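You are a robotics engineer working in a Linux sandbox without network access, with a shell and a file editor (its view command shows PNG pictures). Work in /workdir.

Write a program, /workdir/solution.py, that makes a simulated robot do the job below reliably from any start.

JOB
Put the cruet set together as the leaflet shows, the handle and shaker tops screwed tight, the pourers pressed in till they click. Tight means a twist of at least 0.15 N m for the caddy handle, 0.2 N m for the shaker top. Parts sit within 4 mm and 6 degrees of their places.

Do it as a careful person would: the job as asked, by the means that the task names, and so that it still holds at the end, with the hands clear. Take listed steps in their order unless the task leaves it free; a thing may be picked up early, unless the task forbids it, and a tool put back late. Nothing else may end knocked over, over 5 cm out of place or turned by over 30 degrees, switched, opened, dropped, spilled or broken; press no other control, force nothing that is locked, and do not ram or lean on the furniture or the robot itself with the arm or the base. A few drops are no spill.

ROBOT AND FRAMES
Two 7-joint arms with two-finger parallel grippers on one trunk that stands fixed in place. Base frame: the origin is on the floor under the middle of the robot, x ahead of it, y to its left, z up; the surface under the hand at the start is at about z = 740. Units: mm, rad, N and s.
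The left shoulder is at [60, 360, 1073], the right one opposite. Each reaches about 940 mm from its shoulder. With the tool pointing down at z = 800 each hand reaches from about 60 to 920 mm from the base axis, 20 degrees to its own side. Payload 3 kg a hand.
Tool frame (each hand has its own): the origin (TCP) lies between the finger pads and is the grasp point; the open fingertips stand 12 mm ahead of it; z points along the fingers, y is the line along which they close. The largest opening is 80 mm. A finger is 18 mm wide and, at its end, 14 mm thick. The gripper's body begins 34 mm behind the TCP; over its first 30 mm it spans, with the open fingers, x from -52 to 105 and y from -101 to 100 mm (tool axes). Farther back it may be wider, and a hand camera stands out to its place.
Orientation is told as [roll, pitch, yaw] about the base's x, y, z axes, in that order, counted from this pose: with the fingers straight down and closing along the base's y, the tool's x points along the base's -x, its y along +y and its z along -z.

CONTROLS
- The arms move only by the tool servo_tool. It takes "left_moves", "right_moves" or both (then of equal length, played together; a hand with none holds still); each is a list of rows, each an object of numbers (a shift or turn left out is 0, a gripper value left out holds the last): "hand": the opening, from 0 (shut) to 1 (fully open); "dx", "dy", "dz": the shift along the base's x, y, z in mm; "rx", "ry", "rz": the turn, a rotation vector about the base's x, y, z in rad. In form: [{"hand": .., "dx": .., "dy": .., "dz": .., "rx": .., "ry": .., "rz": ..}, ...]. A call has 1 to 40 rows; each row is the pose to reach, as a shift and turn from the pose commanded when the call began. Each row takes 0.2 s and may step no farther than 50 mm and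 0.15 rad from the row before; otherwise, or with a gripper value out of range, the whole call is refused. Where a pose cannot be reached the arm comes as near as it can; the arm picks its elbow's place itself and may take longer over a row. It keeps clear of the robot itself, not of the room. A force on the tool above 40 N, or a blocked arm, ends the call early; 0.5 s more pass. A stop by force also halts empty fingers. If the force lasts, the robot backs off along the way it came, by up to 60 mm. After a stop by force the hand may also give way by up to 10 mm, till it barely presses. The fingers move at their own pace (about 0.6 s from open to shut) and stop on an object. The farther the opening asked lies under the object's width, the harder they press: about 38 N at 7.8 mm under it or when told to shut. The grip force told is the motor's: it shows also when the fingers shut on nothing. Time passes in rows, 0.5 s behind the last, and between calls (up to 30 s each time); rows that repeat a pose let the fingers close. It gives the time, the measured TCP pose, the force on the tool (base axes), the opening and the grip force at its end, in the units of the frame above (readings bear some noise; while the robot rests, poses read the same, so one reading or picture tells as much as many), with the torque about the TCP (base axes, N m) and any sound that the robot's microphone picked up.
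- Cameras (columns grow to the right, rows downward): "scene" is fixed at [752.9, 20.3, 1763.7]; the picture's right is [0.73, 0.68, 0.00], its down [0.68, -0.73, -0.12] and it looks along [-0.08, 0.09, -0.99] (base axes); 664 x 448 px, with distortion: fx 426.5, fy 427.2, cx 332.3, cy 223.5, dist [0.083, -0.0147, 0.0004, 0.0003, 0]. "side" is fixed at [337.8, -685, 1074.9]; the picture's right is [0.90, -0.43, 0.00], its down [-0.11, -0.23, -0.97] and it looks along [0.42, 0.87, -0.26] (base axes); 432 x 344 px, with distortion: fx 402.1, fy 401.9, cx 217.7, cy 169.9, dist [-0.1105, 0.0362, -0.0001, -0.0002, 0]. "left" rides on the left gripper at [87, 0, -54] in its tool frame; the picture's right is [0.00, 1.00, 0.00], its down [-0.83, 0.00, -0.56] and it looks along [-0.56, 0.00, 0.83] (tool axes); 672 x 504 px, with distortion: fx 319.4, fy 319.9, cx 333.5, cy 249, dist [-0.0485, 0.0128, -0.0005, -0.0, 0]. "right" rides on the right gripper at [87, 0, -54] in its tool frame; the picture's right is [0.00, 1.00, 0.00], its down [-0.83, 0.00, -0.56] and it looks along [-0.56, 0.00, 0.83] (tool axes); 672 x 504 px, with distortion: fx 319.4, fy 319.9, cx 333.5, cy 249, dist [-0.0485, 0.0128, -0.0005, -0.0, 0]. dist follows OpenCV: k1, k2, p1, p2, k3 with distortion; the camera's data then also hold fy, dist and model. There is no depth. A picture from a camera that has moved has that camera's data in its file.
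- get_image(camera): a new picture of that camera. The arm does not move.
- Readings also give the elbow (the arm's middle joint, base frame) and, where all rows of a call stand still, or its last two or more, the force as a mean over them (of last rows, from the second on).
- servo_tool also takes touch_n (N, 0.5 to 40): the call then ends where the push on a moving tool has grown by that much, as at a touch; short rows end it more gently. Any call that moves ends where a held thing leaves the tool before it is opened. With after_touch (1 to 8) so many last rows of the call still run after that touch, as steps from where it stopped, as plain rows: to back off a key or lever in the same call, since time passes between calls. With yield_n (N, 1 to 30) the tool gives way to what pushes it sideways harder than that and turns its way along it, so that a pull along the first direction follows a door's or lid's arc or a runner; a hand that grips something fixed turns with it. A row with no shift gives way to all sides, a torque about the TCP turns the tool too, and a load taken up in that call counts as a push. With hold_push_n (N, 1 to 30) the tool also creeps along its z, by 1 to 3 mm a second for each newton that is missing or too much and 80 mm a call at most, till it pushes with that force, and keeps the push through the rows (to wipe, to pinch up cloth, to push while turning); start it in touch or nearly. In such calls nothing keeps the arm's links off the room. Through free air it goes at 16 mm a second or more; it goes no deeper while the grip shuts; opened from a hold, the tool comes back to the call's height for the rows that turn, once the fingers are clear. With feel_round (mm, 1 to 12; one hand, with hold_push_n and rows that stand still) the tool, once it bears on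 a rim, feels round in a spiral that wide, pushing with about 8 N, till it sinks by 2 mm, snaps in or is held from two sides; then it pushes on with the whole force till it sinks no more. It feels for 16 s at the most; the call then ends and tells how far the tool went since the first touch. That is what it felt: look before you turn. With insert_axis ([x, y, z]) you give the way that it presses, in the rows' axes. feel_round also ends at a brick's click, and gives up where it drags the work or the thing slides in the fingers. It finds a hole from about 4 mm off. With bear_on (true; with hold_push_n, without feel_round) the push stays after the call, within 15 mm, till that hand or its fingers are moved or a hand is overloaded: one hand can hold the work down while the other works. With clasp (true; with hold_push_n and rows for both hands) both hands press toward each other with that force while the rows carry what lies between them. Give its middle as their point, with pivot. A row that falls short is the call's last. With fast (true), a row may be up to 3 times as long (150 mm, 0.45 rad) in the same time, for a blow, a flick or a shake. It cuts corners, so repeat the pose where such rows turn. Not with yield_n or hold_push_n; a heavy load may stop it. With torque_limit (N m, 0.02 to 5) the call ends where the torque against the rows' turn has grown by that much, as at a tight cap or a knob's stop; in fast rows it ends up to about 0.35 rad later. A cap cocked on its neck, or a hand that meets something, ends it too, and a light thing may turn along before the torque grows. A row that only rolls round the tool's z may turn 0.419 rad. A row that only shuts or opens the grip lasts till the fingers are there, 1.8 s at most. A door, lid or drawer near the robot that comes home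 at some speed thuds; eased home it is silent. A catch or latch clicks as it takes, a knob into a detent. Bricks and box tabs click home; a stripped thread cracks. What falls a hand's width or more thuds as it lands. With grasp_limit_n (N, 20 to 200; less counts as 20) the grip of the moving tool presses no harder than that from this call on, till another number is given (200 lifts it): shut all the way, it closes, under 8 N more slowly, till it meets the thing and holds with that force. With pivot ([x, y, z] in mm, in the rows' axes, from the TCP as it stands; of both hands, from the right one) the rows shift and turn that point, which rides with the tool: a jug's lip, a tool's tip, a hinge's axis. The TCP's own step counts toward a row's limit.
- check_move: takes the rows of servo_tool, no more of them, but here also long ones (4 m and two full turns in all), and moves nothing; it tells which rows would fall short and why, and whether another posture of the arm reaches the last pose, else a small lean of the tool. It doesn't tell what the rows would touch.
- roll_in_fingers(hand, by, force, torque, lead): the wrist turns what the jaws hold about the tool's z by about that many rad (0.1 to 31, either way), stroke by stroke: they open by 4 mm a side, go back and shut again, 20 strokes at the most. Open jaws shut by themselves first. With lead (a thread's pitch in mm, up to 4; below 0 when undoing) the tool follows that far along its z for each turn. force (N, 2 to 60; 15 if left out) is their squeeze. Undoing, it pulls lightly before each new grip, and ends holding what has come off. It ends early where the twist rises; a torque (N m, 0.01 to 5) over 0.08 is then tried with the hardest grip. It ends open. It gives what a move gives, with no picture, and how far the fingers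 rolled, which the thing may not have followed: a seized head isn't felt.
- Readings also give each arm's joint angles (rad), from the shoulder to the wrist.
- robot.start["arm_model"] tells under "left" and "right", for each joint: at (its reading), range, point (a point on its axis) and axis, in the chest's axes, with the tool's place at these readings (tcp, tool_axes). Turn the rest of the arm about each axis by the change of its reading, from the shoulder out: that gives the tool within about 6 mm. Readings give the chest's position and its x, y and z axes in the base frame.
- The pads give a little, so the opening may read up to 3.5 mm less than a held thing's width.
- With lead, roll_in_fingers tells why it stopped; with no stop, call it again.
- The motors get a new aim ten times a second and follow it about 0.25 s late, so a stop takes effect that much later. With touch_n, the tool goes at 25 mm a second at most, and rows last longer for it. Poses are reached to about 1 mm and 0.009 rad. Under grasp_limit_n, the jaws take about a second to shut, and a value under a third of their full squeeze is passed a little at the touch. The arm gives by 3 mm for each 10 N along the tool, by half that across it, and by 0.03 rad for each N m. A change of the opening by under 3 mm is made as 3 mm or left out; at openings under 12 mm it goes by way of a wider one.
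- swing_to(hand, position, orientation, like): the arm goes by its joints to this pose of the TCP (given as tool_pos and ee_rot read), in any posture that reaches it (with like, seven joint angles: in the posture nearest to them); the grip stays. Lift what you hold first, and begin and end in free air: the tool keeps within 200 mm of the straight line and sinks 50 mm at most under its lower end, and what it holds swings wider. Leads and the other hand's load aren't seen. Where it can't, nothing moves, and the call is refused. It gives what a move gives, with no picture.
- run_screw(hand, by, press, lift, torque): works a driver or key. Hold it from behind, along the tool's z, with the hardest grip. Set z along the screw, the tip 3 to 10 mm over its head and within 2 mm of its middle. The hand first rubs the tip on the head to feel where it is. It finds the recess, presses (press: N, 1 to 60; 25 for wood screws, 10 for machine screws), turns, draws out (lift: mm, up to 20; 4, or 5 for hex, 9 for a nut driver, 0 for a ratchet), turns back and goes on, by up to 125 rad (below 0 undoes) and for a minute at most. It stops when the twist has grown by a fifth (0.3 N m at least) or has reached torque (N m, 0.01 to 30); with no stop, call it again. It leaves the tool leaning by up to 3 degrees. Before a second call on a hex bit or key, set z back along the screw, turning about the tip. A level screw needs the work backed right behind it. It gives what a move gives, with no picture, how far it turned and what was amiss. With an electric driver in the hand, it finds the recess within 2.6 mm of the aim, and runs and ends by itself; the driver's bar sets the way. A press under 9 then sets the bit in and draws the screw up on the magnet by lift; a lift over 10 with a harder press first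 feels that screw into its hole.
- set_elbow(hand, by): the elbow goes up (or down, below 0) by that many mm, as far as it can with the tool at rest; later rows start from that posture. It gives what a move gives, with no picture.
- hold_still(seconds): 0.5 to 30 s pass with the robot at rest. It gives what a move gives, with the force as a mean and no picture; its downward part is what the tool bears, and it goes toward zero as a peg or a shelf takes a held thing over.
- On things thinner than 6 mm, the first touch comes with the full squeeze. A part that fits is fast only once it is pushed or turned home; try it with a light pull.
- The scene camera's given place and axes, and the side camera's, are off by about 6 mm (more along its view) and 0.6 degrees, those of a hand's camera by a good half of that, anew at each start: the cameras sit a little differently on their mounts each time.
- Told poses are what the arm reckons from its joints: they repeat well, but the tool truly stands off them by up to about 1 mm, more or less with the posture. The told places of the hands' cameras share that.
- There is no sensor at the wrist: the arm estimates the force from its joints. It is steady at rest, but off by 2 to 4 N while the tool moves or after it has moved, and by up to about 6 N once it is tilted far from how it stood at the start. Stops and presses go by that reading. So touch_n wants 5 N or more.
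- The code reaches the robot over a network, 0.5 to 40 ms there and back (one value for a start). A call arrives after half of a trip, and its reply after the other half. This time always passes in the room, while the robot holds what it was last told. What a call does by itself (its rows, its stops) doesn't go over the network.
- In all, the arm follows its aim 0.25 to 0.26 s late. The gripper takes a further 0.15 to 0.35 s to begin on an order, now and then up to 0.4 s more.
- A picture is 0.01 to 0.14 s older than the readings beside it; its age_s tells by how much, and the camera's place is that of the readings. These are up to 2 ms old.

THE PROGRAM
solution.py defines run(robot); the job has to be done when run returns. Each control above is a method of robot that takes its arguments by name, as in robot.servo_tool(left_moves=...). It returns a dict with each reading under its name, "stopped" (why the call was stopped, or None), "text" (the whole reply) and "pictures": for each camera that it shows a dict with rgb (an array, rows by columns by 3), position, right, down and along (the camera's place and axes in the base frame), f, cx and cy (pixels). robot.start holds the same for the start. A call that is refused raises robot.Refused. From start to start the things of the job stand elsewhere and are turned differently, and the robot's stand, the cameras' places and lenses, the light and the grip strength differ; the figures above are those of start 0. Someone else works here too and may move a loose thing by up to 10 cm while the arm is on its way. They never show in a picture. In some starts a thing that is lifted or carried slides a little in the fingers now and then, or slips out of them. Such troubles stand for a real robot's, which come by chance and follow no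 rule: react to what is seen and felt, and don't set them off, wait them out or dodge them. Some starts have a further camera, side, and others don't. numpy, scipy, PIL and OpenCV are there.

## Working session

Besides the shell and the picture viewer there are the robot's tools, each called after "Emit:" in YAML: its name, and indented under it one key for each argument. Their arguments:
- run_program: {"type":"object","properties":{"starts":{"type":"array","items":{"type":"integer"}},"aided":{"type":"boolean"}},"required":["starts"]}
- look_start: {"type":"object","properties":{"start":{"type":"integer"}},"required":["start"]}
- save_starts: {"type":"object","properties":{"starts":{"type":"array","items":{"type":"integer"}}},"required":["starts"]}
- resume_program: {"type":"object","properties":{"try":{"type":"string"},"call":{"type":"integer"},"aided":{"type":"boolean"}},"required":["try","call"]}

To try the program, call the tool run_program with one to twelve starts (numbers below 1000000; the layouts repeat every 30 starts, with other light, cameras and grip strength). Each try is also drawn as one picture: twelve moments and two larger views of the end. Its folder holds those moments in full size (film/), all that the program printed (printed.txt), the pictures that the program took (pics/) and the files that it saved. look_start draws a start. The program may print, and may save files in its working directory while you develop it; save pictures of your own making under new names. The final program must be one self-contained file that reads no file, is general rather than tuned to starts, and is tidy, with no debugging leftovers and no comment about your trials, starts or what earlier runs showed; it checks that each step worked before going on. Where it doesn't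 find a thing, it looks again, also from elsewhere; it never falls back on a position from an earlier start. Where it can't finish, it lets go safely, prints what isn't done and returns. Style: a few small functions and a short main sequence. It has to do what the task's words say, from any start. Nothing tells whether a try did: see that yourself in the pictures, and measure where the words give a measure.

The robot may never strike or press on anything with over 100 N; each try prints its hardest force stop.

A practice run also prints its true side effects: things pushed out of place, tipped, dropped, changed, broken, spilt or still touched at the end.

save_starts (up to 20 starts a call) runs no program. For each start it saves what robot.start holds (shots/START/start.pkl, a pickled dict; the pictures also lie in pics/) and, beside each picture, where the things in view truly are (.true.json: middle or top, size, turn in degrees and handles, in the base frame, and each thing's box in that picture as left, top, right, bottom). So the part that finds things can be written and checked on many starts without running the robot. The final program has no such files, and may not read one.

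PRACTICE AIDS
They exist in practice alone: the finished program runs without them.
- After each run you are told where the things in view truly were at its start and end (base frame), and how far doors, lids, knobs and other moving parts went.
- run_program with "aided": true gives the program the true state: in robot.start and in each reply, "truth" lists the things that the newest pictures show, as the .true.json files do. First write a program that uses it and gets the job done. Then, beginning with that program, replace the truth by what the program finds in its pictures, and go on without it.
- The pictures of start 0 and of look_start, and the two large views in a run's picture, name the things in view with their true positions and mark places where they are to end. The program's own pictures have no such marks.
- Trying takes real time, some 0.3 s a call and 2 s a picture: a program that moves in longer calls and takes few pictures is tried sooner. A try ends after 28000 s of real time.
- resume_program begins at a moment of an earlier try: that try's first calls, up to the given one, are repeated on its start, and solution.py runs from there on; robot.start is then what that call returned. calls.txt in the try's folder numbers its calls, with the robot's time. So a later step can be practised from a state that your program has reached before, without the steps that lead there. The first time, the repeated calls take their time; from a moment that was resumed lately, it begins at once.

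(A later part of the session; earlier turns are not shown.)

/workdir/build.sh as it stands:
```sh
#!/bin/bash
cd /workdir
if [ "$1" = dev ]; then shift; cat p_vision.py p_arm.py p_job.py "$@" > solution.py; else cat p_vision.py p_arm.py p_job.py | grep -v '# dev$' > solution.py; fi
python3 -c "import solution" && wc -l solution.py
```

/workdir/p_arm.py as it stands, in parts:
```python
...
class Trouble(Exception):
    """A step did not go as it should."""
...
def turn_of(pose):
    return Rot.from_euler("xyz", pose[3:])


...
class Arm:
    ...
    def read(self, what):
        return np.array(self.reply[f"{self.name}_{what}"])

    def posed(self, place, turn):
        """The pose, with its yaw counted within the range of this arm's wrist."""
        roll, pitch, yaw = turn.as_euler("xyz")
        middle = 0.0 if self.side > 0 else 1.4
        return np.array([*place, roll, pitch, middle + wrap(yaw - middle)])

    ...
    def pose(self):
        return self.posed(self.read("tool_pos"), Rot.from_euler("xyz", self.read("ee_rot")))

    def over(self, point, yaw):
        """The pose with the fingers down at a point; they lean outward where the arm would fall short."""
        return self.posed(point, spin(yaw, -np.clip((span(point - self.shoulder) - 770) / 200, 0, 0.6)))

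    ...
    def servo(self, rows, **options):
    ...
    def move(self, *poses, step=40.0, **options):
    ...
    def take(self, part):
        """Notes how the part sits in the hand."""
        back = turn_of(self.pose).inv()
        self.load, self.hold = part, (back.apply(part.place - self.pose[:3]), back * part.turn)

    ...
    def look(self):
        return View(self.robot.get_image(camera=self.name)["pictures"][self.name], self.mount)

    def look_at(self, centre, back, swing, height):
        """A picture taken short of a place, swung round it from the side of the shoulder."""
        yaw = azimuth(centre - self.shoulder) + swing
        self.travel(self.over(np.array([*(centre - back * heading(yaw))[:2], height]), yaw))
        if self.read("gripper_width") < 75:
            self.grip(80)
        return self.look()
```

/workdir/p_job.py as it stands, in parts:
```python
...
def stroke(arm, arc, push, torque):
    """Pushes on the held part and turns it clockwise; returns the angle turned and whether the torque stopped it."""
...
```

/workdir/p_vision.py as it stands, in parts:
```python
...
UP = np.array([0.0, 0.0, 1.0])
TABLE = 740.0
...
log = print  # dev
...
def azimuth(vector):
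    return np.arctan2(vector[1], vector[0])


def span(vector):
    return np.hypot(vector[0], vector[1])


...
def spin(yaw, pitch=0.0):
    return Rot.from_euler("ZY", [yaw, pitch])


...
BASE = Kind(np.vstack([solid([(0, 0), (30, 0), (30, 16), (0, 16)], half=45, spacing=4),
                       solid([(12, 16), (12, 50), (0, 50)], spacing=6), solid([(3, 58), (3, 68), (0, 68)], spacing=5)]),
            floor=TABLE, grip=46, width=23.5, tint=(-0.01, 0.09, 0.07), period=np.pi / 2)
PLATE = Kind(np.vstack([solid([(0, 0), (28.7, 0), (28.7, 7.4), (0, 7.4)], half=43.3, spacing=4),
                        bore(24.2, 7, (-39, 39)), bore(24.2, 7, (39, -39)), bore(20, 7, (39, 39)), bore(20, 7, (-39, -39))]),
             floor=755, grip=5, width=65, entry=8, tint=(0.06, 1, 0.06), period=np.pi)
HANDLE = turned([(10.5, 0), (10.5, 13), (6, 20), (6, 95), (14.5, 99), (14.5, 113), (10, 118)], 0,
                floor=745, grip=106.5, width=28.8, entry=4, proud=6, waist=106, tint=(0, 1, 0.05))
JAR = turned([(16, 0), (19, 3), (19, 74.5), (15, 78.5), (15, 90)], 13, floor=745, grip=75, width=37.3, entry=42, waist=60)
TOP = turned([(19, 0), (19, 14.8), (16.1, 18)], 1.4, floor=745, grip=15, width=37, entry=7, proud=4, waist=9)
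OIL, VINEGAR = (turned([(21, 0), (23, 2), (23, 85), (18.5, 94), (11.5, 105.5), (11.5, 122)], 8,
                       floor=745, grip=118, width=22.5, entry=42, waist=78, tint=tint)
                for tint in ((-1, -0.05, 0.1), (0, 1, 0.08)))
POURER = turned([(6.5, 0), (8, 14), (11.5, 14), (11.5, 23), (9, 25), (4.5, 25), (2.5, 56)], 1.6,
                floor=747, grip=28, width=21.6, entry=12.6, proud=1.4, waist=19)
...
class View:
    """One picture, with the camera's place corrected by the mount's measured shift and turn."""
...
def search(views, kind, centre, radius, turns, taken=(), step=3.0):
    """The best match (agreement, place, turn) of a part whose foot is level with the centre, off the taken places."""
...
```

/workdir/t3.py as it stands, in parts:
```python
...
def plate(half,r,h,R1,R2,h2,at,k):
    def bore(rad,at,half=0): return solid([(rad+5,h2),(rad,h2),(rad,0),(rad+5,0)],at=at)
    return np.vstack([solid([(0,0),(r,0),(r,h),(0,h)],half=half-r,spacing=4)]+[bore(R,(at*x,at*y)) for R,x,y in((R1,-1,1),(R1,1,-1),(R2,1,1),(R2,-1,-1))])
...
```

```bash
cd /workdir && cat p_arm.py
```

```text
# ---------------------------------------------------------------- moving

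ALOFT = 945.0       # at this height an empty hand clears every part
SKIM = 768.0        # at this height a carried part clears the trays


class Trouble(Exception):
    """A step did not go as it should."""


@dataclass(eq=False)
class Part:
    name: str
    kind: Kind
    host: "Part" = None         # the part that it goes on
    offset: tuple = (0, 0, 0)   # its place on the host
    place: np.ndarray = None
    turn: Rot = Rot.identity()
    handled: bool = False       # a hand has had it, so it may be anywhere
    seated: bool = False
    fast: bool = False

    @property
    def seat(self):
        return self.host.place + self.host.turn.apply(self.offset)

    @property
    def axis(self):
        return self.turn.apply(UP)

    @property
    def middle(self):
        return self.place + self.axis * self.kind.height / 2

    @property
    def lying(self):
        return self.axis[2] < 0.7


def turn_of(pose):
    return Rot.from_euler("xyz", pose[3:])


def hand_points(opening):
    """Points that fill the hand's body, its front box, its camera and its fingers, in the hand's axes."""
    boxes = [(-20, 20, -101, 101, 34, 64), (30, 52, -20, 20, 45, 83), (-110, -72, -20, 20, 48, 85)]
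    boxes += [(-9, 9, side * opening / 2, side * (opening / 2 + thick), low, high)
              for side in (-1, 1) for thick, low, high in ((14, -12, 8), (28, 8, 34))]
    grids = (np.meshgrid(*(np.linspace(a, b, int(abs(b - a) / 11) + 2) for a, b in zip(box[::2], box[1::2]))) for box in boxes)
    return np.vstack([np.reshape(grid, (3, -1)).T for grid in grids])


def gaps(points, pose, parts):
    """From each of the hand's points to each point of the parts nearby: how far aside it is, and how far above."""
    near = [p for p in parts if span(p.middle - pose[:3]) < 230]
    cloud = np.vstack([np.zeros((1, 3))] + [p.place + p.turn.apply(p.kind.edges[::3, :3]) for p in near])
    points = pose[:3] + turn_of(pose).apply(points)
    return cdist(points[:, :2], cloud[:, :2]), points[:, 2:] - cloud[:, 2]


def subdivide(poses, step):
    """The straight way from the first pose through the others, in steps of one row."""
    path = []
    for a, b in zip(poses, poses[1:]):
        count = int(np.ceil(max(np.linalg.norm((b - a)[:3]) / step, np.linalg.norm((b - a)[3:]) / 0.13) - 1e-6))
        path += [a + (b - a) * (k + 1) / count for k in range(count)]
    return path


class Arm:
    def __init__(self, robot, name):
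        self.robot, self.name, self.reply = robot, name, robot.start
        self.side = 1 if name == "left" else -1
        self.shoulder = np.array([60.0, 360.0 * self.side, 1073.0])
        self.mount = np.zeros(6)
        self.load = None        # the held part
        self.hold = None        # its place and turn in the hand's axes
        self.origin = None      # the place and turn from which it was taken

    def read(self, what):
        return np.array(self.reply[f"{self.name}_{what}"])

    def posed(self, place, turn):
        """The pose, with its yaw counted within the range of this arm's wrist."""
        roll, pitch, yaw = turn.as_euler("xyz")
        middle = 0.0 if self.side > 0 else 1.4
        return np.array([*place, roll, pitch, middle + wrap(yaw - middle)])

    @property
    def pose(self):
        return self.posed(self.read("tool_pos"), Rot.from_euler("xyz", self.read("ee_rot")))

    def over(self, point, yaw):
        """The pose with the fingers down at a point; they lean outward where the arm would fall short."""
        return self.posed(point, spin(yaw, -np.clip((span(point - self.shoulder) - 770) / 200, 0, 0.6)))

    def bringing(self, place, turn):
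        """The pose that brings the held part to this place and turn."""
        hand = turn * self.hold[1].inv()
        return self.posed(place - hand.apply(self.hold[0]), hand)

    def can_twist_to(self, pose):
        return -3.4 < azimuth(pose[:3] - self.shoulder) - pose[5] < 1.85

    def servo(self, rows, **options):
        self.reply = self.robot.servo_tool(**{f"{self.name}_moves": rows}, **options)
        if self.reply["stopped"] or "heard" in self.reply["text"]:  # dev
            log("   stop", self.reply["time"], self.pose, self.read("ft_force"), self.reply["stopped"], [l for l in self.reply["text"].split("\n") if "heard" in l])  # dev
        if self.load:
            pose, part = self.pose, self.load
            part.place, part.turn = pose[:3] + turn_of(pose).apply(self.hold[0]), turn_of(pose) * self.hold[1]
            if self.read("gripper_width") < 8:
                self.load = None
                raise Trouble(f"the {part.name} slipped out of the fingers")
        return self.reply["stopped"]

    def play(self, poses, **options):
        """Runs through the poses, one to a row; returns why the call was stopped, if it was."""
        now = self.pose
        changes = ([*(pose - now)[:3], *(turn_of(pose) * turn_of(now).inv()).as_rotvec()] for pose in poses)
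        return self.servo([dict(zip(("dx", "dy", "dz", "rx", "ry", "rz"), map(float, c))) for c in changes], **options)

    def move(self, *poses, step=40.0, **options):
        path = subdivide([self.pose, *poses], step)
        while path:
            turns = np.cumsum([0] + [np.linalg.norm((b - a)[3:]) for a, b in zip(path, path[1:])])
            count = min(39, np.searchsorted(turns, 2.9))
            rows, path = path[:count], path[count:]
            stopped = self.play(rows + rows[-1:], **options)
            miss = np.abs(self.pose - rows[-1])
            if miss[:3].max() > 4 or miss[3:].max() > 0.08:
                log("   miss", self.pose, rows[-1], self.reply["text"][-300:])  # dev
                raise Trouble(f"the {self.name} hand " + ("met something" if stopped else "fell short"))

    def travel(self, pose):
        """Takes the empty hand to a pose by way of the free air over the parts."""
        start, end = self.pose, pose.copy()
        start[2], end[2] = max(start[2], ALOFT), max(end[2], ALOFT)
        self.move(start, end, pose)

    def sink(self, depth, force, step=2.0):
        """Goes straight down till the push has grown by the force; tells whether it has."""
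        count = min(int(np.ceil(depth / step)), 38)
        return bool(self.servo([{"dz": -depth * min(k / count, 1)} for k in range(1, count + 3)], touch_n=force))

    def grip(self, opening):
        if opening:
            self.load = None
        self.servo([{"hand": min(opening / 80, 1.0)}])

    def take(self, part):
        """Notes how the part sits in the hand."""
        back = turn_of(self.pose).inv()
        self.load, self.hold = part, (back.apply(part.place - self.pose[:3]), back * part.turn)

    def park(self):
        rest = self.over(np.array([400.0, 420.0 * self.side, 1050.0]), 0)
        if np.abs(self.pose - rest).max() > 5:
            self.travel(rest)

    def look(self):
        return View(self.robot.get_image(camera=self.name)["pictures"][self.name], self.mount)

    def look_at(self, centre, back, swing, height):
        """A picture taken short of a place, swung round it from the side of the shoulder."""
        yaw = azimuth(centre - self.shoulder) + swing
        self.travel(self.over(np.array([*(centre - back * heading(yaw))[:2], height]), yaw))
        if self.read("gripper_width") < 75:
            self.grip(80)
        return self.look()
```

```bash
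cd /workdir && cat p_job.py
```

```text
# ---------------------------------------------------------------- finding

SEEN = 0.36         # the agreement from which a part counts as seen
FAR_STATIONS = [(200, 0, 1080), (170, -0.7, 980), (170, 0.7, 980)]
NEAR_STATIONS = [(0, 0, 950), (0, 0, 830), (0, -1.5, 860), (0, 1.5, 860)]


def standing(kind):
    return [spin(yaw) for yaw in np.arange(-np.pi, kind.period - np.pi, 0.14)] or [spin(0)]


def calibrate(arm, base, stations, radius):
    """Finds the base, and from pictures of it from several sides, how the hand's camera truly sits."""
    for first in range(3):
        views = [arm.look_at(base.place, *stations[first])]
        score, place, turn = search(views, BASE, base.place, radius, standing(BASE))
        if score < 0.7:
            continue
        base.place = place
        views += [arm.look_at(place, *station) for k, station in enumerate(stations) if k != first]
        place, turn, change = refine(views, BASE, place, turn, (10, 10, 0, 0, 0, 0.1), (16, 12, 8, 4, 2, 2, 2),
                                     mount_freedom=(5, 5, 5, 0.01, 0.01, 0.01))
        scores = [match([View(view.data, arm.mount + change)], BASE, place, turn) for view in views]
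        log(" calibrate", arm.name, place, np.array(scores), (arm.mount + change) * [1, 1, 1, 57, 57, 57])  # dev
        if min(scores) > 0.55:
            base.place, base.turn, arm.mount = place, turn, arm.mount + change
            return
    raise Trouble("the base is not to be seen")


def postures(part, parts):
    """The heights of the foot and the turns in which the part may be found, the likeliest first."""
    kind = part.kind
    yield kind.floor, standing(kind)
    if not part.handled:
        return
    floors = [TABLE + 2] + [TABLE + rise for p, rise in zip(parts, (16, 58)) if p.seated]
    yield from ((floor, standing(kind)) for floor in floors)
    if kind.waist:
        girth = kind.profile[:, 0].max()
        yield from ((floor + girth, [spin(yaw, np.pi / 2) for yaw in np.arange(0, 2 * np.pi, 0.15)]) for floor in floors)


def locate(arm, wanted, centre, radius, parts):
    """Finds the wanted parts round a centre, looking again from other sides and from farther off if need be."""
    missing = list(wanted)
    for scope, swing in ((radius, 0), (radius + 100, 0.5), (radius + 100, -0.5), (320, 0)):
        views = [arm.look_at(centre, scope / 2, swing + side, min(850 + 0.8 * scope, 1090)) for side in (-0.4, 0.4)]
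        for part in list(missing):
            taken = [p.middle for p in parts if p not in missing and p.place is not None and not p.kind.period]
            best = (0.0,)
            for floor, turns in postures(part, parts):
                found = search(views, part.kind, np.array([*centre[:2], floor]), scope, turns, taken)
                best = max(best, found, key=lambda m: m[0])
                if best[0] > 0.55:
                    break
            log(" locate", part.name, round(best[0], 2), best[1:2])  # dev
            if best[0] > SEEN:
                _, part.place, part.turn = best
                missing.remove(part)
        if not missing:
            return
    raise Trouble(f"the {missing[0].name} is not to be seen")


def measure(views, part, freedom, reaches=(8, 4, 2, 2), axes=Rot.identity()):
    """Sharpens the part's place by the pictures; the newest of them must show it there."""
    place, turn, _ = refine(views, part.kind, part.place, part.turn, freedom, reaches, axes)
    score = match(views[-1:], part.kind, place, turn)
    log("   measure", part.name, round(score, 2), place, place - part.place, np.degrees((turn * part.turn.inv()).as_rotvec()))  # dev
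    if score < 0.7 * SEEN:
        raise Trouble(f"the {part.name} is not where it was")
    part.place, part.turn = place, turn


def inspect(arm, parts):
    """Measures the caddy, and sees which of the handled parts sit in their places on it."""
    base, plate = parts[:2]
    frame = plate if plate.seated else base
    views = [arm.look_at(frame.place, 0, yaw - azimuth(frame.place - arm.shoulder), 965) for yaw in (-0.8, 0.8)]
    turns = [spin(yaw) * frame.turn for yaw in np.arange(-5, 6) * 0.14]
    for radius in (10, 160):
        score, place, turn = search(views, frame.kind, frame.place, radius, turns)
        if score > 0.45:
            break
    else:
        raise Trouble("the caddy is not to be seen")
    base.place, base.turn = place - (50 * UP if plate.seated else 0), turn
    log(" inspect", arm.name, round(score, 2), place, np.degrees(turn.as_rotvec()[2]))  # dev
    for part in parts[1:]:
        if part.handled and part.host.seated:
            start = part.seat + (0 if part.fast else part.kind.proud) * UP
            freedom = (1.5, 1.5, 2, 0.02, 0.02, 0.03 * bool(part.kind.period))
            place, turn, _ = refine(views, part.kind, start, base.turn, freedom, (6, 3, 2, 2))
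            score, off = match(views, part.kind, place, turn), place - part.seat
            part.seated = score > 0.7 * SEEN and span(off) < 3 and -2 < off[2] < 2 + part.kind.proud
            part.fast &= part.seated and off[2] < 2
            log("   seat", part.name, round(score, 2), off, np.degrees(turn.as_rotvec()), part.seated, part.fast)  # dev
            if part.seated:
                part.place, part.turn = place, spin(turn.as_euler("xyz")[2])


# ---------------------------------------------------------------- handling

def clearest(arm, poses, opening, parts):
    """The first of the poses that leaves the hand room among the parts, or else the one that leaves the most."""
    poses = [pose for pose in poses if arm.can_twist_to(pose)]
    points = hand_points(opening)
    return max(poses, key=lambda pose: min(np.maximum(*gaps(points, pose, parts)).min(), 9))


def fan(yaw):
    """Yaws all round, the nearest to this one first."""
    return yaw + np.array(sorted(np.arange(-15, 16) * 0.2, key=abs))


def upright_grips(arm, part):
    """The poses in which a standing part can be taken, the handiest first."""
    point = part.place + part.kind.grip * part.axis
    if part.kind is PLATE:
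        return [arm.posed(point, part.turn * spin(yaw)) for yaw in (np.pi / 4, -3 * np.pi / 4)]
    return [arm.over(point, yaw) for yaw in fan(0)]


def grasp(arm, part, pose, width, parts):
    """Comes down to the pose, following the part by eye on the way, and shuts the fingers on it."""
    offset, views = pose[:3] - part.place, []
    arm.travel(np.array([*pose[:2], ALOFT, *pose[3:]]))
    arm.grip(width + 22)
    tilt = 0.03 * part.lying
    for height in (ALOFT - pose[2], 28 + part.kind.height - part.kind.grip if not part.lying else 50, 0):
        arm.move(np.array([*(part.place + offset + height * UP), *pose[3:]]), touch_n=8)
        views.append(arm.look())
        measure(views, part, (3, 3, 1.5, tilt, tilt, 0.03 * bool(part.kind.period or part.lying)))
    if np.linalg.norm(part.place + offset - arm.pose[:3]) > 1:
        arm.move(np.array([*(part.place + offset), *pose[3:]]), touch_n=8)
    arm.grip(0)
    log(" grasp", part.name, arm.reply["time"], arm.pose, arm.read("gripper_width"), arm.read("finger_force"))  # dev
    if abs(arm.read("gripper_width") - width) > 3:
        raise Trouble(f"the fingers missed the {part.name}")
    if not part.kind.period and not part.lying:
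        part.turn = spin(pose[5])
    part.handled, part.seated, arm.origin = True, False, (part.place, part.turn)
    arm.take(part)


def carry(arm, place, turn, parts, via=None):
    """Carries the held part till it is over a place, no higher than the things on the way call for."""
    part, goal = arm.load, arm.bringing(place, turn)
    points = np.vstack([hand_points(arm.read("gripper_width")), arm.hold[0] + arm.hold[1].apply(part.kind.edges[::3, :3])])
    others = [p for p in parts if p is not part]
    legs = [goal] if via is None else [arm.bringing(np.array([*via[:2], place[2]]), turn), goal]
    for leg, guard in zip(legs, ({}, {"touch_n": 10})):
        way, height = [arm.pose], arm.pose[2]
        for pose in subdivide([arm.pose, leg], 20):
            aside, above = gaps(points, pose, others)
            lowest = turn_of(pose).apply(points)[:, 2].min()
            height = max(height, SKIM - lowest, pose[2] + 7 - above[aside < 8].min(initial=np.inf))
            way += [np.array([*p[:2], height, *p[3:]]) for p in (way[-1], pose)]
        log(" carry", part.name, way[1][2], way[-1])  # dev
        arm.move(*way[1:], step=21, **guard)
    measure([arm.look()], part, (0.4, 1, 3, 0.01, 0.01, 0.02 * bool(part.kind.period)), (12, 6, 3, 2, 2), turn_of(arm.pose))
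    arm.take(part)


def set_down(arm, place, turn, entry=0.0, play=2.5):
    """Lines the held part up just over the rim of its place and lowers it till it rests there."""
    part = arm.load
    for _ in range(3):
        for _ in range(4):
            arm.move(arm.bringing(place + (entry + 3) * UP, turn), touch_n=8)
            log("   align", part.place - place)  # dev
            if span(part.place - place) < 0.4:
                break
        touched = arm.sink(entry + 7 + play, 8)
        log(" set_down", part.name, arm.reply["time"], touched, part.place - place)  # dev
        if touched and abs(part.place[2] - place[2]) < play:
            return
    raise Trouble(f"the {part.name} does not go into its place")


def let_go(arm):
    """Opens the fingers a little, and takes the hand straight up."""
    arm.grip(arm.read("gripper_width") + 16)
    arm.travel(np.array([*arm.pose[:2], max(ALOFT, arm.pose[2]), *arm.pose[3:]]))


def recover(arm, parts):
    """Puts back what the hand still holds, and frees the hand."""
    try:
        if arm.load:
            carry(arm, *arm.origin, parts)
            set_down(arm, *arm.origin, entry=15)
    except Trouble:
        if arm.load:
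            arm.sink(150, 8)
    let_go(arm)


# ---------------------------------------------------------------- fastening

def stroke(arm, arc, push, torque):
    """Pushes on the held part and turns it clockwise; returns the angle turned and whether the torque stopped it."""
    before = arm.pose[5]
    rows = [{"rz": -float(angle)} for angle in [0] * 4 + list(np.linspace(0, arc, int(arc / 0.14) + 2)[1:])]
    stopped = arm.servo(rows, hold_push_n=push, torque_limit=torque)
    log("   stroke", arm.reply["time"], push, round(before - arm.pose[5], 2), arm.pose, arm.read("ft_force"), arm.read("moment"))  # dev
    angle, pressed = before - arm.pose[5], arm.read("ft_force")[2]
    if pressed > 4:
        arm.servo([{"dz": 0.35 * float(pressed)}])
    return angle, "torque" in (stopped or "")


def regrip(arm, part, yaw):
    """Opens the fingers round a seated part, turns the hand to the yaw and takes the part anew."""
    arm.grip(part.kind.width + 12)
    height = part.seat[2] + part.kind.grip + 1.5
    arm.move(arm.over(np.array([*part.place[:2], height]), yaw))
    measure([arm.look()], part, (1, 1, 2, 0, 0, 0))
    if span(part.place - arm.pose[:3]) > 0.7:
        arm.move(arm.over(np.array([*part.place[:2], height]), yaw))
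    arm.grip(0)
    if abs(arm.read("gripper_width") - part.kind.width) > 3:
        raise Trouble(f"the fingers missed the {part.name}")


def screw(arm, part, yaw, arc, turns, firm):
    """Runs the held part down its thread, then tightens it under a firm push till the torque has stopped it twice."""
    arm.load, turned_by, stops = None, 0.0, 0
    while turned_by < 2 * np.pi * turns + 10 * arc:
        tightening = stops > 0 or turned_by > 2 * np.pi * turns
        angle, stopped = stroke(arm, arc, firm if tightening else 9, 0.35 if tightening else 0.28)
        turned_by += max(angle, 0.3)
        stops += stopped * (2 if tightening else 1)
        if stops >= 4:
            return
        regrip(arm, part, yaw)
    raise Trouble(f"the {part.name} does not come tight")


def press(arm, part):
    """Presses the held part home till it clicks."""
    arm.load = None
    for force in (22, 32):
        arm.sink(force * 0.5 + 3, force, step=0.8)
        if "snap" in arm.reply["text"] or "click" in arm.reply["text"]:
            return
    raise Trouble(f"the {part.name} does not click")


# ---------------------------------------------------------------- the job

def list_parts():
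    """The parts in the leaflet's order."""
    base = Part("base", BASE)
    plate = Part("gallery plate", PLATE, base, (0, 0, 50))
    handle = Part("handle", HANDLE, plate, (0, 0, 8))
    jars = [Part(f"{name} jar", JAR, plate, (39 * s, 39 * s, -34)) for name, s in (("first", 1), ("second", -1))]
    tops = [Part(f"top of the {jar.name}", TOP, jar, (0, 0, 79)) for jar in jars]
    bottles = [Part("oil bottle", OIL, plate, (-39, 39, -34)), Part("vinegar bottle", VINEGAR, plate, (39, -39, -34))]
    pourers = [Part(f"pourer of the {bottle.name}", POURER, bottle, (0, 0, 108)) for bottle in bottles]
    return [base, plate, handle, *jars, *tops, *bottles, *pourers]


def survey(left, right, parts):
    """Finds every part; returns the free spot in front of the lane between the trays."""
    base, plate, handle = parts[:3]
    jars, tops, bottles, pourers = (parts[k:k + 2] for k in (3, 5, 7, 9))
    base.place = np.array([670.0, 50.0, TABLE])
    for arm, other in ((right, left), (left, right)):
        other.park()
        calibrate(arm, base, FAR_STATIONS, 300)
    locate(left, [plate, handle], np.array([700.0, 300.0, TABLE]), 300, parts)
    locate(left, pourers, plate.place + (60, 0, 0), 130, parts)
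    left.park()
    locate(right, tops + bottles, np.array([700.0, -220.0, TABLE]), 300, parts)
    locate(right, jars, np.mean([p.place for p in tops + bottles], axis=0), 130, parts)
    for pair in (jars, tops, pourers):
        pair[0].place, pair[1].place = sorted((p.place for p in pair), key=lambda place: abs(place[1] - base.place[1]))
    return np.array([min(p.place[0] for p in tops) - 180, (tops[0].place[1] + plate.place[1] - 25) / 2, TABLE])


def pick(arm, part, parts):
    others = [p for p in parts if p is not part]
    grasp(arm, part, clearest(arm, upright_grips(arm, part), part.kind.width + 22, others), part.kind.width, parts)


def place_base(left, right, parts, spot):
    """Sets the base down on the free spot with a corner to the front, and calibrates both cameras on it."""
    base = parts[0]
    arm, other = sorted((left, right), key=lambda a: span(base.place - a.shoulder))
    other.park()
    if span(base.place - spot) > 15:
        locate(arm, [base], base.place, 130, parts)
        pick(arm, base, parts)
        turn = spin(wrap(np.pi / 4 - base.turn.as_rotvec()[2], np.pi / 2)) * base.turn
        carry(arm, spot, turn, parts, via=(spot + 40 * heading(0)))
        set_down(arm, spot, turn)
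        let_go(arm)
    calibrate(arm, base, NEAR_STATIONS, 130)
    arm.park()
    calibrate(other, base, NEAR_STATIONS, 130)
    base.turn = spin(wrap(base.turn.as_rotvec()[2] + np.pi / 4, np.pi / 2) - np.pi / 4)
    base.seated = base.fast = True


def working_yaw(part, centre):
    """The yaw at which the hand starts to turn a part, or sets one down beside the handle with its camera past it."""
    return 1.5 if part.kind is HANDLE else azimuth(part.seat - centre) + 0.55


def bring(arm, part, parts):
    """Fetches the part and sets it on its seat, coming round the caddy from the side; the hand still holds it."""
    centre, kind = parts[0].place, part.kind
    locate(arm, [part], part.middle, 130, parts)
    pick(arm, part, parts)
    rest = part.seat + kind.proud * UP
    if kind is PLATE:
        turn = parts[0].turn
    elif kind in (HANDLE, JAR, TOP):
        turn = spin(working_yaw(part, centre))
    else:
        poses = [arm.bringing(rest, spin(yaw)) for yaw in fan(0)]
        turn = turn_of(clearest(arm, poses, kind.width + 16, [p for p in parts if p not in (part, part.host)])) * arm.hold[1]
    side = azimuth(part.place - centre)
    if span(rest - centre) > 20:
        outward = azimuth(rest - centre)
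        side = outward + np.clip(wrap(side - outward), -1, 1)
    carry(arm, rest, turn, parts, via=centre + (200 if kind is PLATE else 130) * heading(side))
    set_down(arm, rest, turn, kind.entry)


def fit(arm, part, parts):
    """Brings the part to its seat if it is not there, fastens it, and sees that it sits."""
    inspect(arm, parts)
    yaw = working_yaw(part, parts[0].place)
    if not part.seated:
        bring(arm, part, parts)
    elif not part.fast:
        grasp(arm, part, arm.over(part.place + part.kind.grip * UP, yaw), part.kind.width, parts)
    if arm.load:
        if part.kind is HANDLE:
            screw(arm, part, yaw, 3.0, 6.5, 15)
        elif part.kind is TOP:
            screw(arm, part, yaw, 1.1, 1.3, 20)
        elif part.kind is POURER:
            press(arm, part)
        part.fast = True
        let_go(arm)
        inspect(arm, parts)
    if not part.fast:
        raise Trouble(f"the {part.name} does not sit in its place")


def persist(step, arms, parts, *facts):
    """Tries a step till it works, a few times at the most."""
    for tries_left in (3, 2, 1, 0):
        try:
            return step(*facts)
        except (Trouble, arms[0].robot.Refused) as trouble:
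            print("Trouble:", trouble)
            for arm in arms:
                recover(arm, parts)
            if not tries_left:
                raise Trouble(trouble)


def run(robot):
    left, right = arms = Arm(robot, "left"), Arm(robot, "right")
    parts = list_parts()
    try:
        spot = persist(survey, arms, parts, left, right, parts)
        persist(place_base, arms, parts, left, right, parts, spot)
        for part in parts[1:]:
            arm, other = (left, right) if part.kind in (PLATE, HANDLE, POURER) else (right, left)
            other.park()
            log("=====", part.name, arm.reply["time"])  # dev
            persist(fit, arms, parts, arm, part, parts)
    except Trouble as trouble:
        print("Stopped:", trouble)
    for arm in arms:
        arm.park()
    undone = [part.name for part in parts if not part.fast]
    print("Not done: " + ", ".join(undone) if undone else "The cruet set is assembled.")
```

View /workdir/start0/pics/000_scene.png

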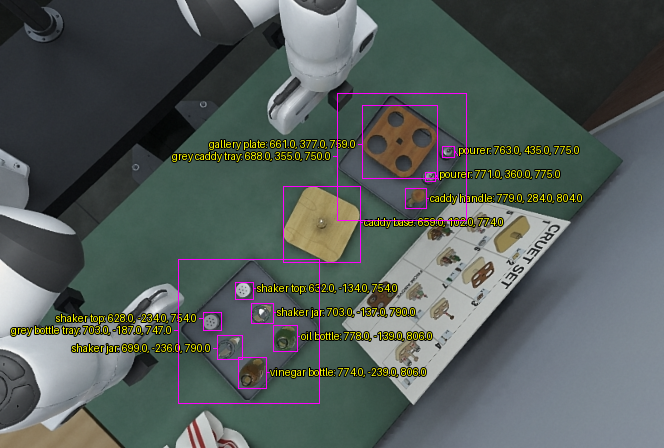

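```bash
cd /workdir && ls runs runs/015_start0 && cat data.py devlib.py tools.py mont.py && cat runs/015_start0/printed.txt | head -120
```

```text
runs:
003_start3
004_start0
005_start0
006_start0
007_start0
008_start0
009_start0
010_start0
011_start0
012_start0
013_start0
014_start1
014_start11
014_start14
014_start2
014_start3
014_start4
015_start0

runs/015_start0:
calls.txt
film
film.png
pics
printed.txt
solution.py
import json,glob,numpy as np,cv2,pickle,os
from tools import load,hcat,vcat
from p_vision import *
np.set_printoptions(precision=2,suppress=True,linewidth=200)
KINDS={'caddy base':BASE,'gallery plate':PLATE,'caddy handle':HANDLE,'shaker jar':JAR,'shaker top':TOP,'oil bottle':OIL,'vinegar bottle':VINEGAR,'pourer':POURER}
HEIGHT={'caddy base':68,'gallery plate':8,'caddy handle':118,'shaker jar':90,'shaker top':18,'oil bottle':122,'vinegar bottle':122,'pourer':56}
def survey(s,run='014'):
    d=f'runs/{run}_start{s}/';log=json.load(open(d+'log.json'))
    fs=[f for f in sorted(glob.glob(d+'pics/*.png')) if '/000_' not in f]
    assert len(fs)==len(log),(len(fs),len(log))
    for e,f in zip(log,fs): e['file']=f
    return log
def things(truth,name):
    return [(np.array(t['centre'])-[0,0,HEIGHT[name]/2],spin(np.radians(t['yaw'])),t) for t in truth if t['name']==name]
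def draw(v,kind,p,r,size=None,sc=4,gain=1.4,pad=12):
    pts,n=v.outline(kind,p,r);uv=v.project(p+r.apply(pts))
    lo=np.maximum(uv.min(0)-pad,0).astype(int);hi=np.minimum(uv.max(0)+pad,v.rgb.shape[1::-1]).astype(int)
    if size: sc=size/max(hi-lo)
    im=np.clip(v.data['rgb'][lo[1]:hi[1],lo[0]:hi[0],::-1]*gain,0,255).astype(np.uint8)
    im=cv2.resize(im,None,fx=sc,fy=sc,interpolation=cv2.INTER_CUBIC)
    for q in (uv-lo+.5)*sc-.5: cv2.circle(im,tuple(int(c) for c in np.round(q*16)),16,(0,0,255),-1,cv2.LINE_AA,4)
    return cv2.rotate(im,cv2.ROTATE_180)
def shot(s,cam):
    f=f'shots/{s}/pics/000_{cam}.png';T=json.load(open(f.replace('.png','.true.json')))
    return View(load(f)),(T if isinstance(T,list) else T['things'])
def mounts(): return pickle.load(open('mounts.pkl','rb'))
import numpy as np
from scipy.spatial.transform import Rotation as Rot
FLIP=np.diag([-1.,1,-1])
class Arm:
    def __init__(s,robot,name):
        s.robot=robot;s.name=name;s.r=robot.start if 'left_tool_pos' in robot.start else robot.hold_still(seconds=.5)
    @property
    def p(s): return np.array(s.r[s.name+'_tool_pos'])
    @property
    def R(s): return Rot.from_euler('xyz',s.r[s.name+'_ee_rot'])
    def show(s,tag=''):
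        r=s.r;n=s.name
        print(tag,n,'t',r['time'],r[n+'_tool_pos'],r[n+'_ee_rot'],'F',r[n+'_ft_force'],'M',r[n+'_moment'],'w',r[n+'_gripper_width'],r[n+'_finger_force'],[l[:200] for l in r['text'].split('\n') if not l.startswith(('left_','right_','time','chest','left joints','right joints'))])
    def rel(s,d=(0,0,0),rv=(0,0,0),hand=None,step=40,astep=.13,hold=1,**kw):
        d=np.array(d,float);rv=np.array(rv,float)
        n=int(max(1,np.ceil(np.linalg.norm(d)/step),np.ceil(np.linalg.norm(rv)/astep)))
        rows=[]
        for k in list(range(1,n+1))+[n]*hold:
            row=dict(zip(('dx','dy','dz','rx','ry','rz'),map(float,np.r_[d,rv]*k/n)))
            if hand is not None: row['hand']=hand
            rows.append(row)
        s.r=s.robot.servo_tool(**{s.name+'_moves':rows},**kw)
        s.show()
        return s.r
    def go(s,p,rpy=(0,0,0),**kw):
        R=rpy if isinstance(rpy,Rot) else Rot.from_euler('xyz',rpy)
        return s.rel(np.array(p,float)-s.p,(R*s.R.inv()).as_rotvec(),**kw)
    def pic(s): return s.robot.get_image(camera=s.name)
def truth(robot,cam='scene',pr=()):
    T={}
    for t in robot.get_image(camera=cam)['truth']:
        T.setdefault(t['name'],[]).append(t)
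        if any(k in t['name'] for k in pr): print('   TRUE',t['name'],t['centre'],'yaw',t.get('yaw'),'tilt',t.get('tilt'),t.get('foot_top_z'),{k:v for k,v in t.items() if k not in('box','size','name','centre','yaw','tilt','foot_top_z')} or '')
    return T
def wrap(a,m): return (a+m/2)%m-m/2
import cv2,json,numpy as np
from mont import mont
def load(f):
    c=json.load(open(f.replace('.png','.json')))
    for k in('position','right','down','along','dist'): c[k]=np.array(c[k],float)
    c['rgb']=cv2.imread(f)[...,::-1].copy(); return c
def proj(c,P):
    q=(np.asarray(P,float)-c['position'])@np.array([c['right'],c['down'],c['along']]).T
    x=q[...,0]/q[...,2];y=q[...,1]/q[...,2];r=x*x+y*y;k1,k2,p1,p2,k3=c['dist']
    s=1+k1*r+k2*r*r+k3*r**3
    return np.stack([c['f']*(x*s+2*p1*x*y+p2*(r+2*x*x))+c['cx'],c['fy']*(y*s+p1*(r+2*y*y)+2*p2*x*y)+c['cy']],-1)
def rect(c,o,u,v,ur,vr,sc=4,grid=10,gain=1.3):
    a=np.arange(ur[0],ur[1],1/sc);b=np.arange(vr[1],vr[0],-1/sc)
    A,B=np.meshgrid(a,b)
    uv=proj(c,np.array(o,float)+A[...,None]*np.array(u,float)+B[...,None]*np.array(v,float)).astype(np.float32)
    im=cv2.remap(c['rgb'],uv[...,0],uv[...,1],cv2.INTER_CUBIC)[...,::-1]
    im=np.clip(im*gain,0,255).astype(np.uint8).copy()
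    if grid:
        ov=im.copy()
        for x in range(int(np.ceil(ur[0]/grid))*grid,int(ur[1]),grid):
            X=int(round((x-ur[0])*sc));cv2.line(ov,(X,0),(X,len(b)),(255,255,0),1);cv2.putText(im,str(x),(X+1,10),0,.35,(0,255,255),1);cv2.putText(ov,str(x),(X+1,10),0,.35,(0,255,255),1)
        for y in range(int(np.ceil(vr[0]/grid))*grid,int(vr[1]),grid):
            Y=int(round((vr[1]-y)*sc));cv2.line(ov,(0,Y),(len(a),Y),(255,255,0),1);cv2.putText(im,str(y),(0,Y-1),0,.35,(0,255,255),1);cv2.putText(ov,str(y),(0,Y-1),0,.35,(0,255,255),1)
        im=cv2.addWeighted(im,.7,ov,.3,0)
    return im
def side(c,xy,ur,zr,**k):
    d=np.r_[np.array(xy)-c['position'][:2],0];d/=np.linalg.norm(d)
    return rect(c,[*xy,0],[d[1],-d[0],0],[0,0,1],ur,zr,**k)
def hcat(ims,out=None):
    H=max(i.shape[0] for i in ims)
    M=np.hstack([np.pad(i,((0,H-i.shape[0]),(0,4),(0,0))) for i in ims])
    if out: cv2.imwrite(out,M)
    return M
def vcat(ims,out=None):
    W=max(i.shape[1] for i in ims)
    M=np.vstack([np.pad(i,((0,4),(0,W-i.shape[1]),(0,0))) for i in ims])
    if out: cv2.imwrite(out,M)
    return M
import sys,cv2,numpy as np
def mont(files,out,cols,w=None):
    ims=[cv2.imread(f) if isinstance(f,str) else f for f in files]
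    W=w or max(i.shape[1] for i in ims)
    ims=[cv2.resize(i,(W,int(i.shape[0]*W/i.shape[1])),interpolation=cv2.INTER_AREA if W<i.shape[1] else cv2.INTER_CUBIC) for i in ims]
    H=max(i.shape[0] for i in ims)
    rows=(len(ims)+cols-1)//cols
    M=np.zeros((rows*H,cols*W,3),np.uint8)
    for k,i in enumerate(ims):
        M[k//cols*H:k//cols*H+i.shape[0],k%cols*W:k%cols*W+W]=i
    cv2.imwrite(out,M)
if __name__=='__main__':
    mont(sys.argv[4:],sys.argv[1],int(sys.argv[2]),int(sys.argv[3]))
   search [(0.86, 659.0, 105.0, 740.0), (0.85, 659.0, 105.0, 740.0), (0.85, 659.0, 105.0, 740.0), (0.67, 660.0, 104.0, 740.0)]
 calibrate right [659.17 101.24 740.  ] [0.87 0.89 0.88] [ 0.47 -0.24  4.22 -0.15  0.19 -0.04]
   search [(0.87, 658.0, 95.0, 740.0), (0.87, 658.0, 95.0, 740.0), (0.87, 658.0, 95.0, 740.0), (0.66, 656.0, 96.0, 740.0)]
 calibrate left [659.6   99.26 740.  ] [0.87 0.87 0.88] [ 1.08 -0.48  3.26 -0.05 -0.43 -0.28]
   search [(0.95, 661.0, 375.0, 755.0), (0.95, 661.0, 375.0, 755.0), (0.95, 661.0, 375.0, 755.0), (0.95, 661.0, 375.0, 755.0)]
 locate gallery plate 0.95 (array([661.3 , 374.63, 754.81]),)
   search [(0.55, 781.0, 281.0, 744.0), (0.4, 777.0, 280.0, 739.0), (0.21, 586.0, 409.0, 746.0), (0.21, 572.0, 99.0, 745.0)]
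 locate handle 0.55 (array([780.73, 280.65, 744.45]),)
   search [(0.47, 772.0, 358.0, 748.0), (0.42, 764.0, 432.0, 747.0), (0.21, 686.0, 413.0, 748.0), (0.19, 612.0, 404.0, 746.0)]
 locate pourer of the oil bottle 0.47 (array([772.36, 357.55, 747.52]),)
   search [(0.42, 764.0, 432.0, 747.0), (0.21, 686.0, 413.0, 748.0), (0.19, 612.0, 404.0, 746.0), (0.19, 762.0, 291.0, 748.0)]
 locate pourer of the vinegar bottle 0.42 (array([763.61, 431.88, 747.22]),)
   search [(0.84, 628.0, -234.0, 744.0), (0.84, 628.0, -234.0, 745.0), (0.83, 632.0, -134.0, 745.0), (0.83, 632.0, -134.0, 745.0)]
 locate top of the first jar 0.84 (array([ 627.99, -234.06,  744.5 ]),)
   search [(0.83, 632.0, -134.0, 745.0), (0.83, 632.0, -134.0, 745.0), (0.39, 764.0, -390.0, 744.0), (0.39, 621.0, 29.0, 745.0)]
 locate top of the second jar 0.83 (array([ 632.1 , -133.89,  744.55]),)
   search [(0.56, 779.0, -140.0, 744.0), (0.51, 774.0, -139.0, 745.0), (0.47, 776.0, -143.0, 744.0), (0.2, 725.0, -175.0, 744.0)]
 locate oil bottle 0.56 (array([ 779.29, -139.81,  744.06]),)
   search [(0.62, 776.0, -241.0, 743.0), (0.61, 776.0, -240.0, 743.0), (0.6, 773.0, -239.0, 745.0), (0.6, 773.0, -242.0, 746.0)]
 locate vinegar bottle 0.62 (array([ 775.95, -240.66,  743.03]),)
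   search [(0.58, 700.0, -237.0, 744.0), (0.57, 702.0, -138.0, 746.0), (0.34, 607.0, -211.0, 745.0), (0.34, 603.0, -212.0, 747.0)]
 locate first jar 0.58 (array([ 699.68, -237.23,  744.3 ]),)
   search [(0.57, 702.0, -138.0, 746.0), (0.34, 607.0, -211.0, 745.0), (0.34, 603.0, -212.0, 747.0), (0.3, 610.0, -147.0, 744.0)]
 locate second jar 0.57 (array([ 701.83, -137.7 ,  745.74]),)
   search [(0.87, 660.0, 99.0, 740.0), (0.87, 660.0, 99.0, 740.0), (0.87, 660.0, 99.0, 740.0), (0.48, 660.0, 100.0, 740.0)]
 locate base 0.87 (array([660.06,  99.31, 740.04]),)
   measure base 0.89 [660.01  99.76 739.77] [-0.05  0.46 -0.27] [0.   0.   0.05]
   measure base 0.88 [660.24  99.95 739.81] [0.24 0.18 0.04] [0. 0. 0.]
   measure base 0.72 [660.29  99.96 740.09] [0.05 0.02 0.28] [ 0.  0. -0.]
 grasp base 69.9 [659.5  99.9 785.7   0.   -0.    0. ] 23.5 37.9
 carry base 813.6143973541248 [487.33 107.43 813.61   0.    -0.     0.51]
 carry base 813.8 [447.33 107.43 813.8    0.    -0.     0.51]
   measure base 0.72 [447.42 106.7  768.07] [-0.04 -1.34 -0.21] [-0.09 -0.01 -0.14]
   align [ 0.83 -0.37  2.87]
   align [-1.05 -0.25  3.06]
   align [-0.11  0.41  3.27]
   align [ 0.85 -0.09  2.57]
   stop 81.1 [448.   108.6  785.7    0.    -0.01   0.51] [ 0.   0.2 -3.8] stopped in row 4 (left hand): the force on the tool changed by as much as was asked; the commanded pose now lies on the row's line, as far along as the tool got []
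 set_down base 81.1 True [ 0.95  0.01 -0.13]
   search [(0.9, 449.0, 106.0, 740.0), (0.9, 449.0, 106.0, 740.0), (0.49, 444.0, 107.0, 740.0), (0.46, 446.0, 109.0, 740.0)]
 calibrate left [447.31 106.32 739.87] [0.89 0.87 0.92 0.91] [-0.47 -0.84  2.32 -0.15 -0.59 -0.41]
   search [(0.88, 447.0, 108.0, 740.0), (0.87, 447.0, 108.0, 740.0), (0.61, 448.0, 108.0, 740.0), (0.39, 449.0, 108.0, 740.0)]
 calibrate right [447.22 107.95 739.87] [0.88 0.9  0.91 0.89] [ 0.01 -0.92  4.1  -0.12  0.17 -0.08]
===== gallery plate 105.2
   search [(0.9, 448.0, 106.0, 739.0), (0.9, 448.0, 106.0, 739.0), (0.9, 448.0, 106.0, 739.0), (0.4, 448.0, 106.0, 739.0)]
 inspect left 0.9 [447.72 105.84 739.33] -45.25151818418337
   search [(0.94, 660.0, 374.0, 754.0), (0.7, 660.0, 374.0, 754.0), (0.68, 660.0, 374.0, 755.0), (0.68, 657.0, 376.0, 754.0)]
 locate gallery plate 0.94 (array([660.46, 374.  , 754.  ]),)
   measure gallery plate 0.94 [660.42 374.62 754.96] [-0.03  0.62  0.96] [ 0.    0.   -0.28]
   measure gallery plate 0.77 [660.76 374.44 755.87] [ 0.34 -0.18  0.91] [0.   0.   0.03]
   measure gallery plate 0.63 [660.91 374.31 756.13] [ 0.15 -0.13  0.26] [0.   0.   0.01]
 grasp gallery plate 155.6 [661.6  374.5  761.4   -0.     0.    -0.67] 65.1 37.9
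 carry gallery plate 780.1861035035951 [572.52 263.04 780.19  -0.     0.    -0.  ]
 carry gallery plate 780.160167821729 [448.15 106.41 819.59  -0.     0.    -0.  ]
   measure gallery plate 0.59 [449.26 104.46 813.95] [ 1.79 -1.67 -0.28] [0.07 0.13 0.1 ]
   align [ 0.16  0.38 11.24]
   align [-0.18 -0.38 10.91]
   align [ 0.07 -0.18 10.53]
   stop 174.7 [447.2  107.7  796.2   -0.    -0.01   0.  ] [1.3 0.1 0.4] stopped in row 8 (left hand): the force on the tool changed by as much as was asked; the commanded pose now lies on the row's line, as far along as the tool got []
 set_down gallery plate 174.7 True [ 0.88 -0.38  1.33]
   search [(0.38, 449.0, 100.0, 741.0), (0.37, 445.0, 110.0, 739.0), (0.37, 449.0, 105.0, 740.0), (0.28, 446.0, 101.0, 740.0)]
   search [(0.37, 445.0, 110.0, 739.0), (0.37, 449.0, 105.0, 740.0), (0.37, 445.0, 117.0, 742.0), (0.28, 446.0, 101.0, 740.0)]
Trouble: the caddy is not to be seen
   search [(0.33, 447.0, 113.0, 740.0), (0.32, 446.0, 113.0, 739.0), (0.31, 447.0, 113.0, 740.0), (0.23, 446.0, 113.0, 739.0)]
   search [(0.33, 447.0, 113.0, 740.0), (0.33, 444.0, 116.0, 742.0), (0.32, 446.0, 113.0, 739.0), (0.29, 446.0, 101.0, 739.0)]
Trouble: the caddy is not to be seen
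   search [(0.39, 449.0, 100.0, 742.0), (0.38, 445.0, 110.0, 739.0), (0.35, 444.0, 111.0, 740.0), (0.25, 449.0, 101.0, 739.0)]
   search [(0.38, 445.0, 110.0, 739.0), (0.35, 445.0, 117.0, 742.0), (0.35, 444.0, 111.0, 740.0), (0.28, 447.0, 101.0, 740.0)]
Trouble: the caddy is not to be seen
   search [(0.39, 449.0, 100.0, 742.0), (0.35, 445.0, 109.0, 738.0), (0.34, 446.0, 110.0, 740.0), (0.23, 443.0, 111.0, 740.0)]
   search [(0.35, 445.0, 117.0, 742.0), (0.34, 446.0, 110.0, 740.0), (0.33, 446.0, 101.0, 740.0), (0.23, 443.0, 111.0, 740.0)]
Trouble: the caddy is not to be seen
Stopped: the caddy is not to be seen
Not done: handle, first jar, second jar, top of the first jar, top of the second jar, oil bottle, vinegar bottle, pourer of the oil bottle, pourer of the vinegar bottle
```

```bash
cd /workdir && python3 - <<'EOF'
import re
a=open('p_arm.py').read()
a=a.replace('''        self.mount = np.zeros(6)
        self.load = None        # the held part''','''        self.mount = np.zeros(6)
        self.skew = 0.0         # how far the camera sees the middle of the shut fingers beside the TCP
        self.load = None        # the held part''')
a=a.replace('''        return self.posed(point, spin(yaw, -np.clip((span(point - self.shoulder) - 770) / 200, 0, 0.6)))''',
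'''        turn = spin(yaw, -np.clip((span(point - self.shoulder) - 770) / 200, 0, 0.6))
        return self.posed(point - turn.apply([0, self.skew, 0]), turn)''')
open('p_arm.py','w').write(a)
j=open('p_job.py').read()
old=j[j.index('def inspect(arm, parts):'):j.index('    for part in parts[1:]:\n        if part.handled and part.host.seated:')]
new='''def find_caddy(views, base, plate):
    """Measures the caddy's place and turn, by the plate once that is on."""
    turns = [spin(yaw) * base.turn for yaw in np.arange(-5, 6) * 0.14]
    frames = [(PLATE, 50)] * plate.handled + [(BASE, 0)] * (not plate.seated)
    for radius in (10, 160):
        for kind, rise in frames:
            score, place, turn = search(views, kind, base.place + rise * UP, radius, turns)
            log(" caddy", round(score, 2), place, np.degrees(turn.as_rotvec()[2]))  # dev
            if score > 0.45:
                base.place, base.turn = np.array([*place[:2], TABLE]), turn
                return
    raise Trouble("the caddy is not to be seen")


def inspect(arm, parts):
    """Measures the caddy, and sees which of the handled parts sit in their places on it."""
    base = parts[0]
    views = [arm.look_at(base.place, 0, yaw - azimuth(base.place - arm.shoulder), 965) for yaw in (-0.8, 0.8)]
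    find_caddy(views, *parts[:2])
'''
j=j.replace(old,new)
j=j.replace('''    measure([arm.look()], part, (0.4, 1, 3, 0.01, 0.01, 0.02 * bool(part.kind.period)), (12, 6, 3, 2, 2), turn_of(arm.pose))
    arm.take(part)
''','''    measure([arm.look()], part, (0.4, 1, 3, 0.01, 0.01, 0.02 * bool(part.kind.period)), (12, 6, 3, 2, 2), turn_of(arm.pose))
    arm.take(part)
    arm.skew = (arm.hold[0] + arm.hold[1].apply(part.kind.grip * UP))[1]
    log("   skew", arm.name, arm.hold[0] + arm.hold[1].apply(part.kind.grip * UP))  # dev
''')
j=j.replace('''def stroke(arm, arc, push, torque):''','''def stroke(arm, part, arc, push, torque):''')
j=j.replace('''    stopped = arm.servo(rows, hold_push_n=push, torque_limit=torque)''','''    pivot = [*map(float, (part.place - arm.pose[:3])[:2]), 0.0]
    stopped = arm.servo(rows, pivot=pivot, hold_push_n=push, torque_limit=torque)''')
j=j.replace('''    if span(part.place - arm.pose[:3]) > 0.7:
        arm.move(arm.over(np.array([*part.place[:2], height]), yaw))
''','''    pose = arm.over(np.array([*part.place[:2], height]), yaw)
    if span(pose - arm.pose) > 0.7:
        arm.move(pose)
''')
j=j.replace("stroke(arm, arc, firm if","stroke(arm, part, arc, firm if")
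open('p_job.py','w').write(j)
EOF
cat > hooks.py <<'EOF'


# dev hooks
import pickle, time as _time
_NAMES = {BASE: 'caddy base', PLATE: 'gallery plate', HANDLE: 'caddy handle', JAR: 'shaker jar', TOP: 'shaker top', OIL: 'oil bottle', VINEGAR: 'vinegar bottle', POURER: 'pourer'}
_H = {BASE: 68, PLATE: 8, HANDLE: 118, JAR: 90, TOP: 18, OIL: 122, VINEGAR: 122, POURER: 56}
_LOG, _truth, _parts = [], [], []
def _look(self):
    global _truth
    r = self.robot.get_image(camera=self.name)
    _truth = r.get('truth') or []
    _LOG.append(dict(arm=self.name, mount=self.mount.copy(), truth=_truth, time=self.reply['time'], pose=self.pose,
                     parts=[(p.name, None if p.place is None else p.place.copy(), p.turn.as_rotvec(), p.seated, p.fast) for p in _parts]))
    pickle.dump(_LOG, open('log.pkl', 'wb'))
    print('   pic', len(_LOG), self.name, self.reply['time'])
    return View(r['pictures'][self.name], self.mount)
Arm.look = _look
def _err(part):
    c = [t for t in _truth if t['name'] == _NAMES[part.kind]]
    if not c or part.place is None: return 'no truth'
    mid = part.place + part.axis * _H[part.kind] / 2
    t = min(c, key=lambda t: np.linalg.norm(np.array(t['centre']) - mid))
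    return f"err {mid - t['centre']} true {t['centre']} yaw {t.get('yaw')} tilt {t.get('tilt')}"
_measure = measure
def measure(views, part, *a, **k):
    try: _measure(views, part, *a, **k)
    finally:
        if _truth: print('     T', part.name, _err(part))
_inspect = inspect
def inspect(arm, parts):
    try: _inspect(arm, parts)
    finally:
        for p in parts:
            if _truth and (p.handled or p.seated): print('     T', p.name, _err(p))
_list = list_parts
def list_parts():
    _parts[:] = _list()
    return _parts
EOF
./build.sh dev hooks.py
```

```text
866 solution.py
```

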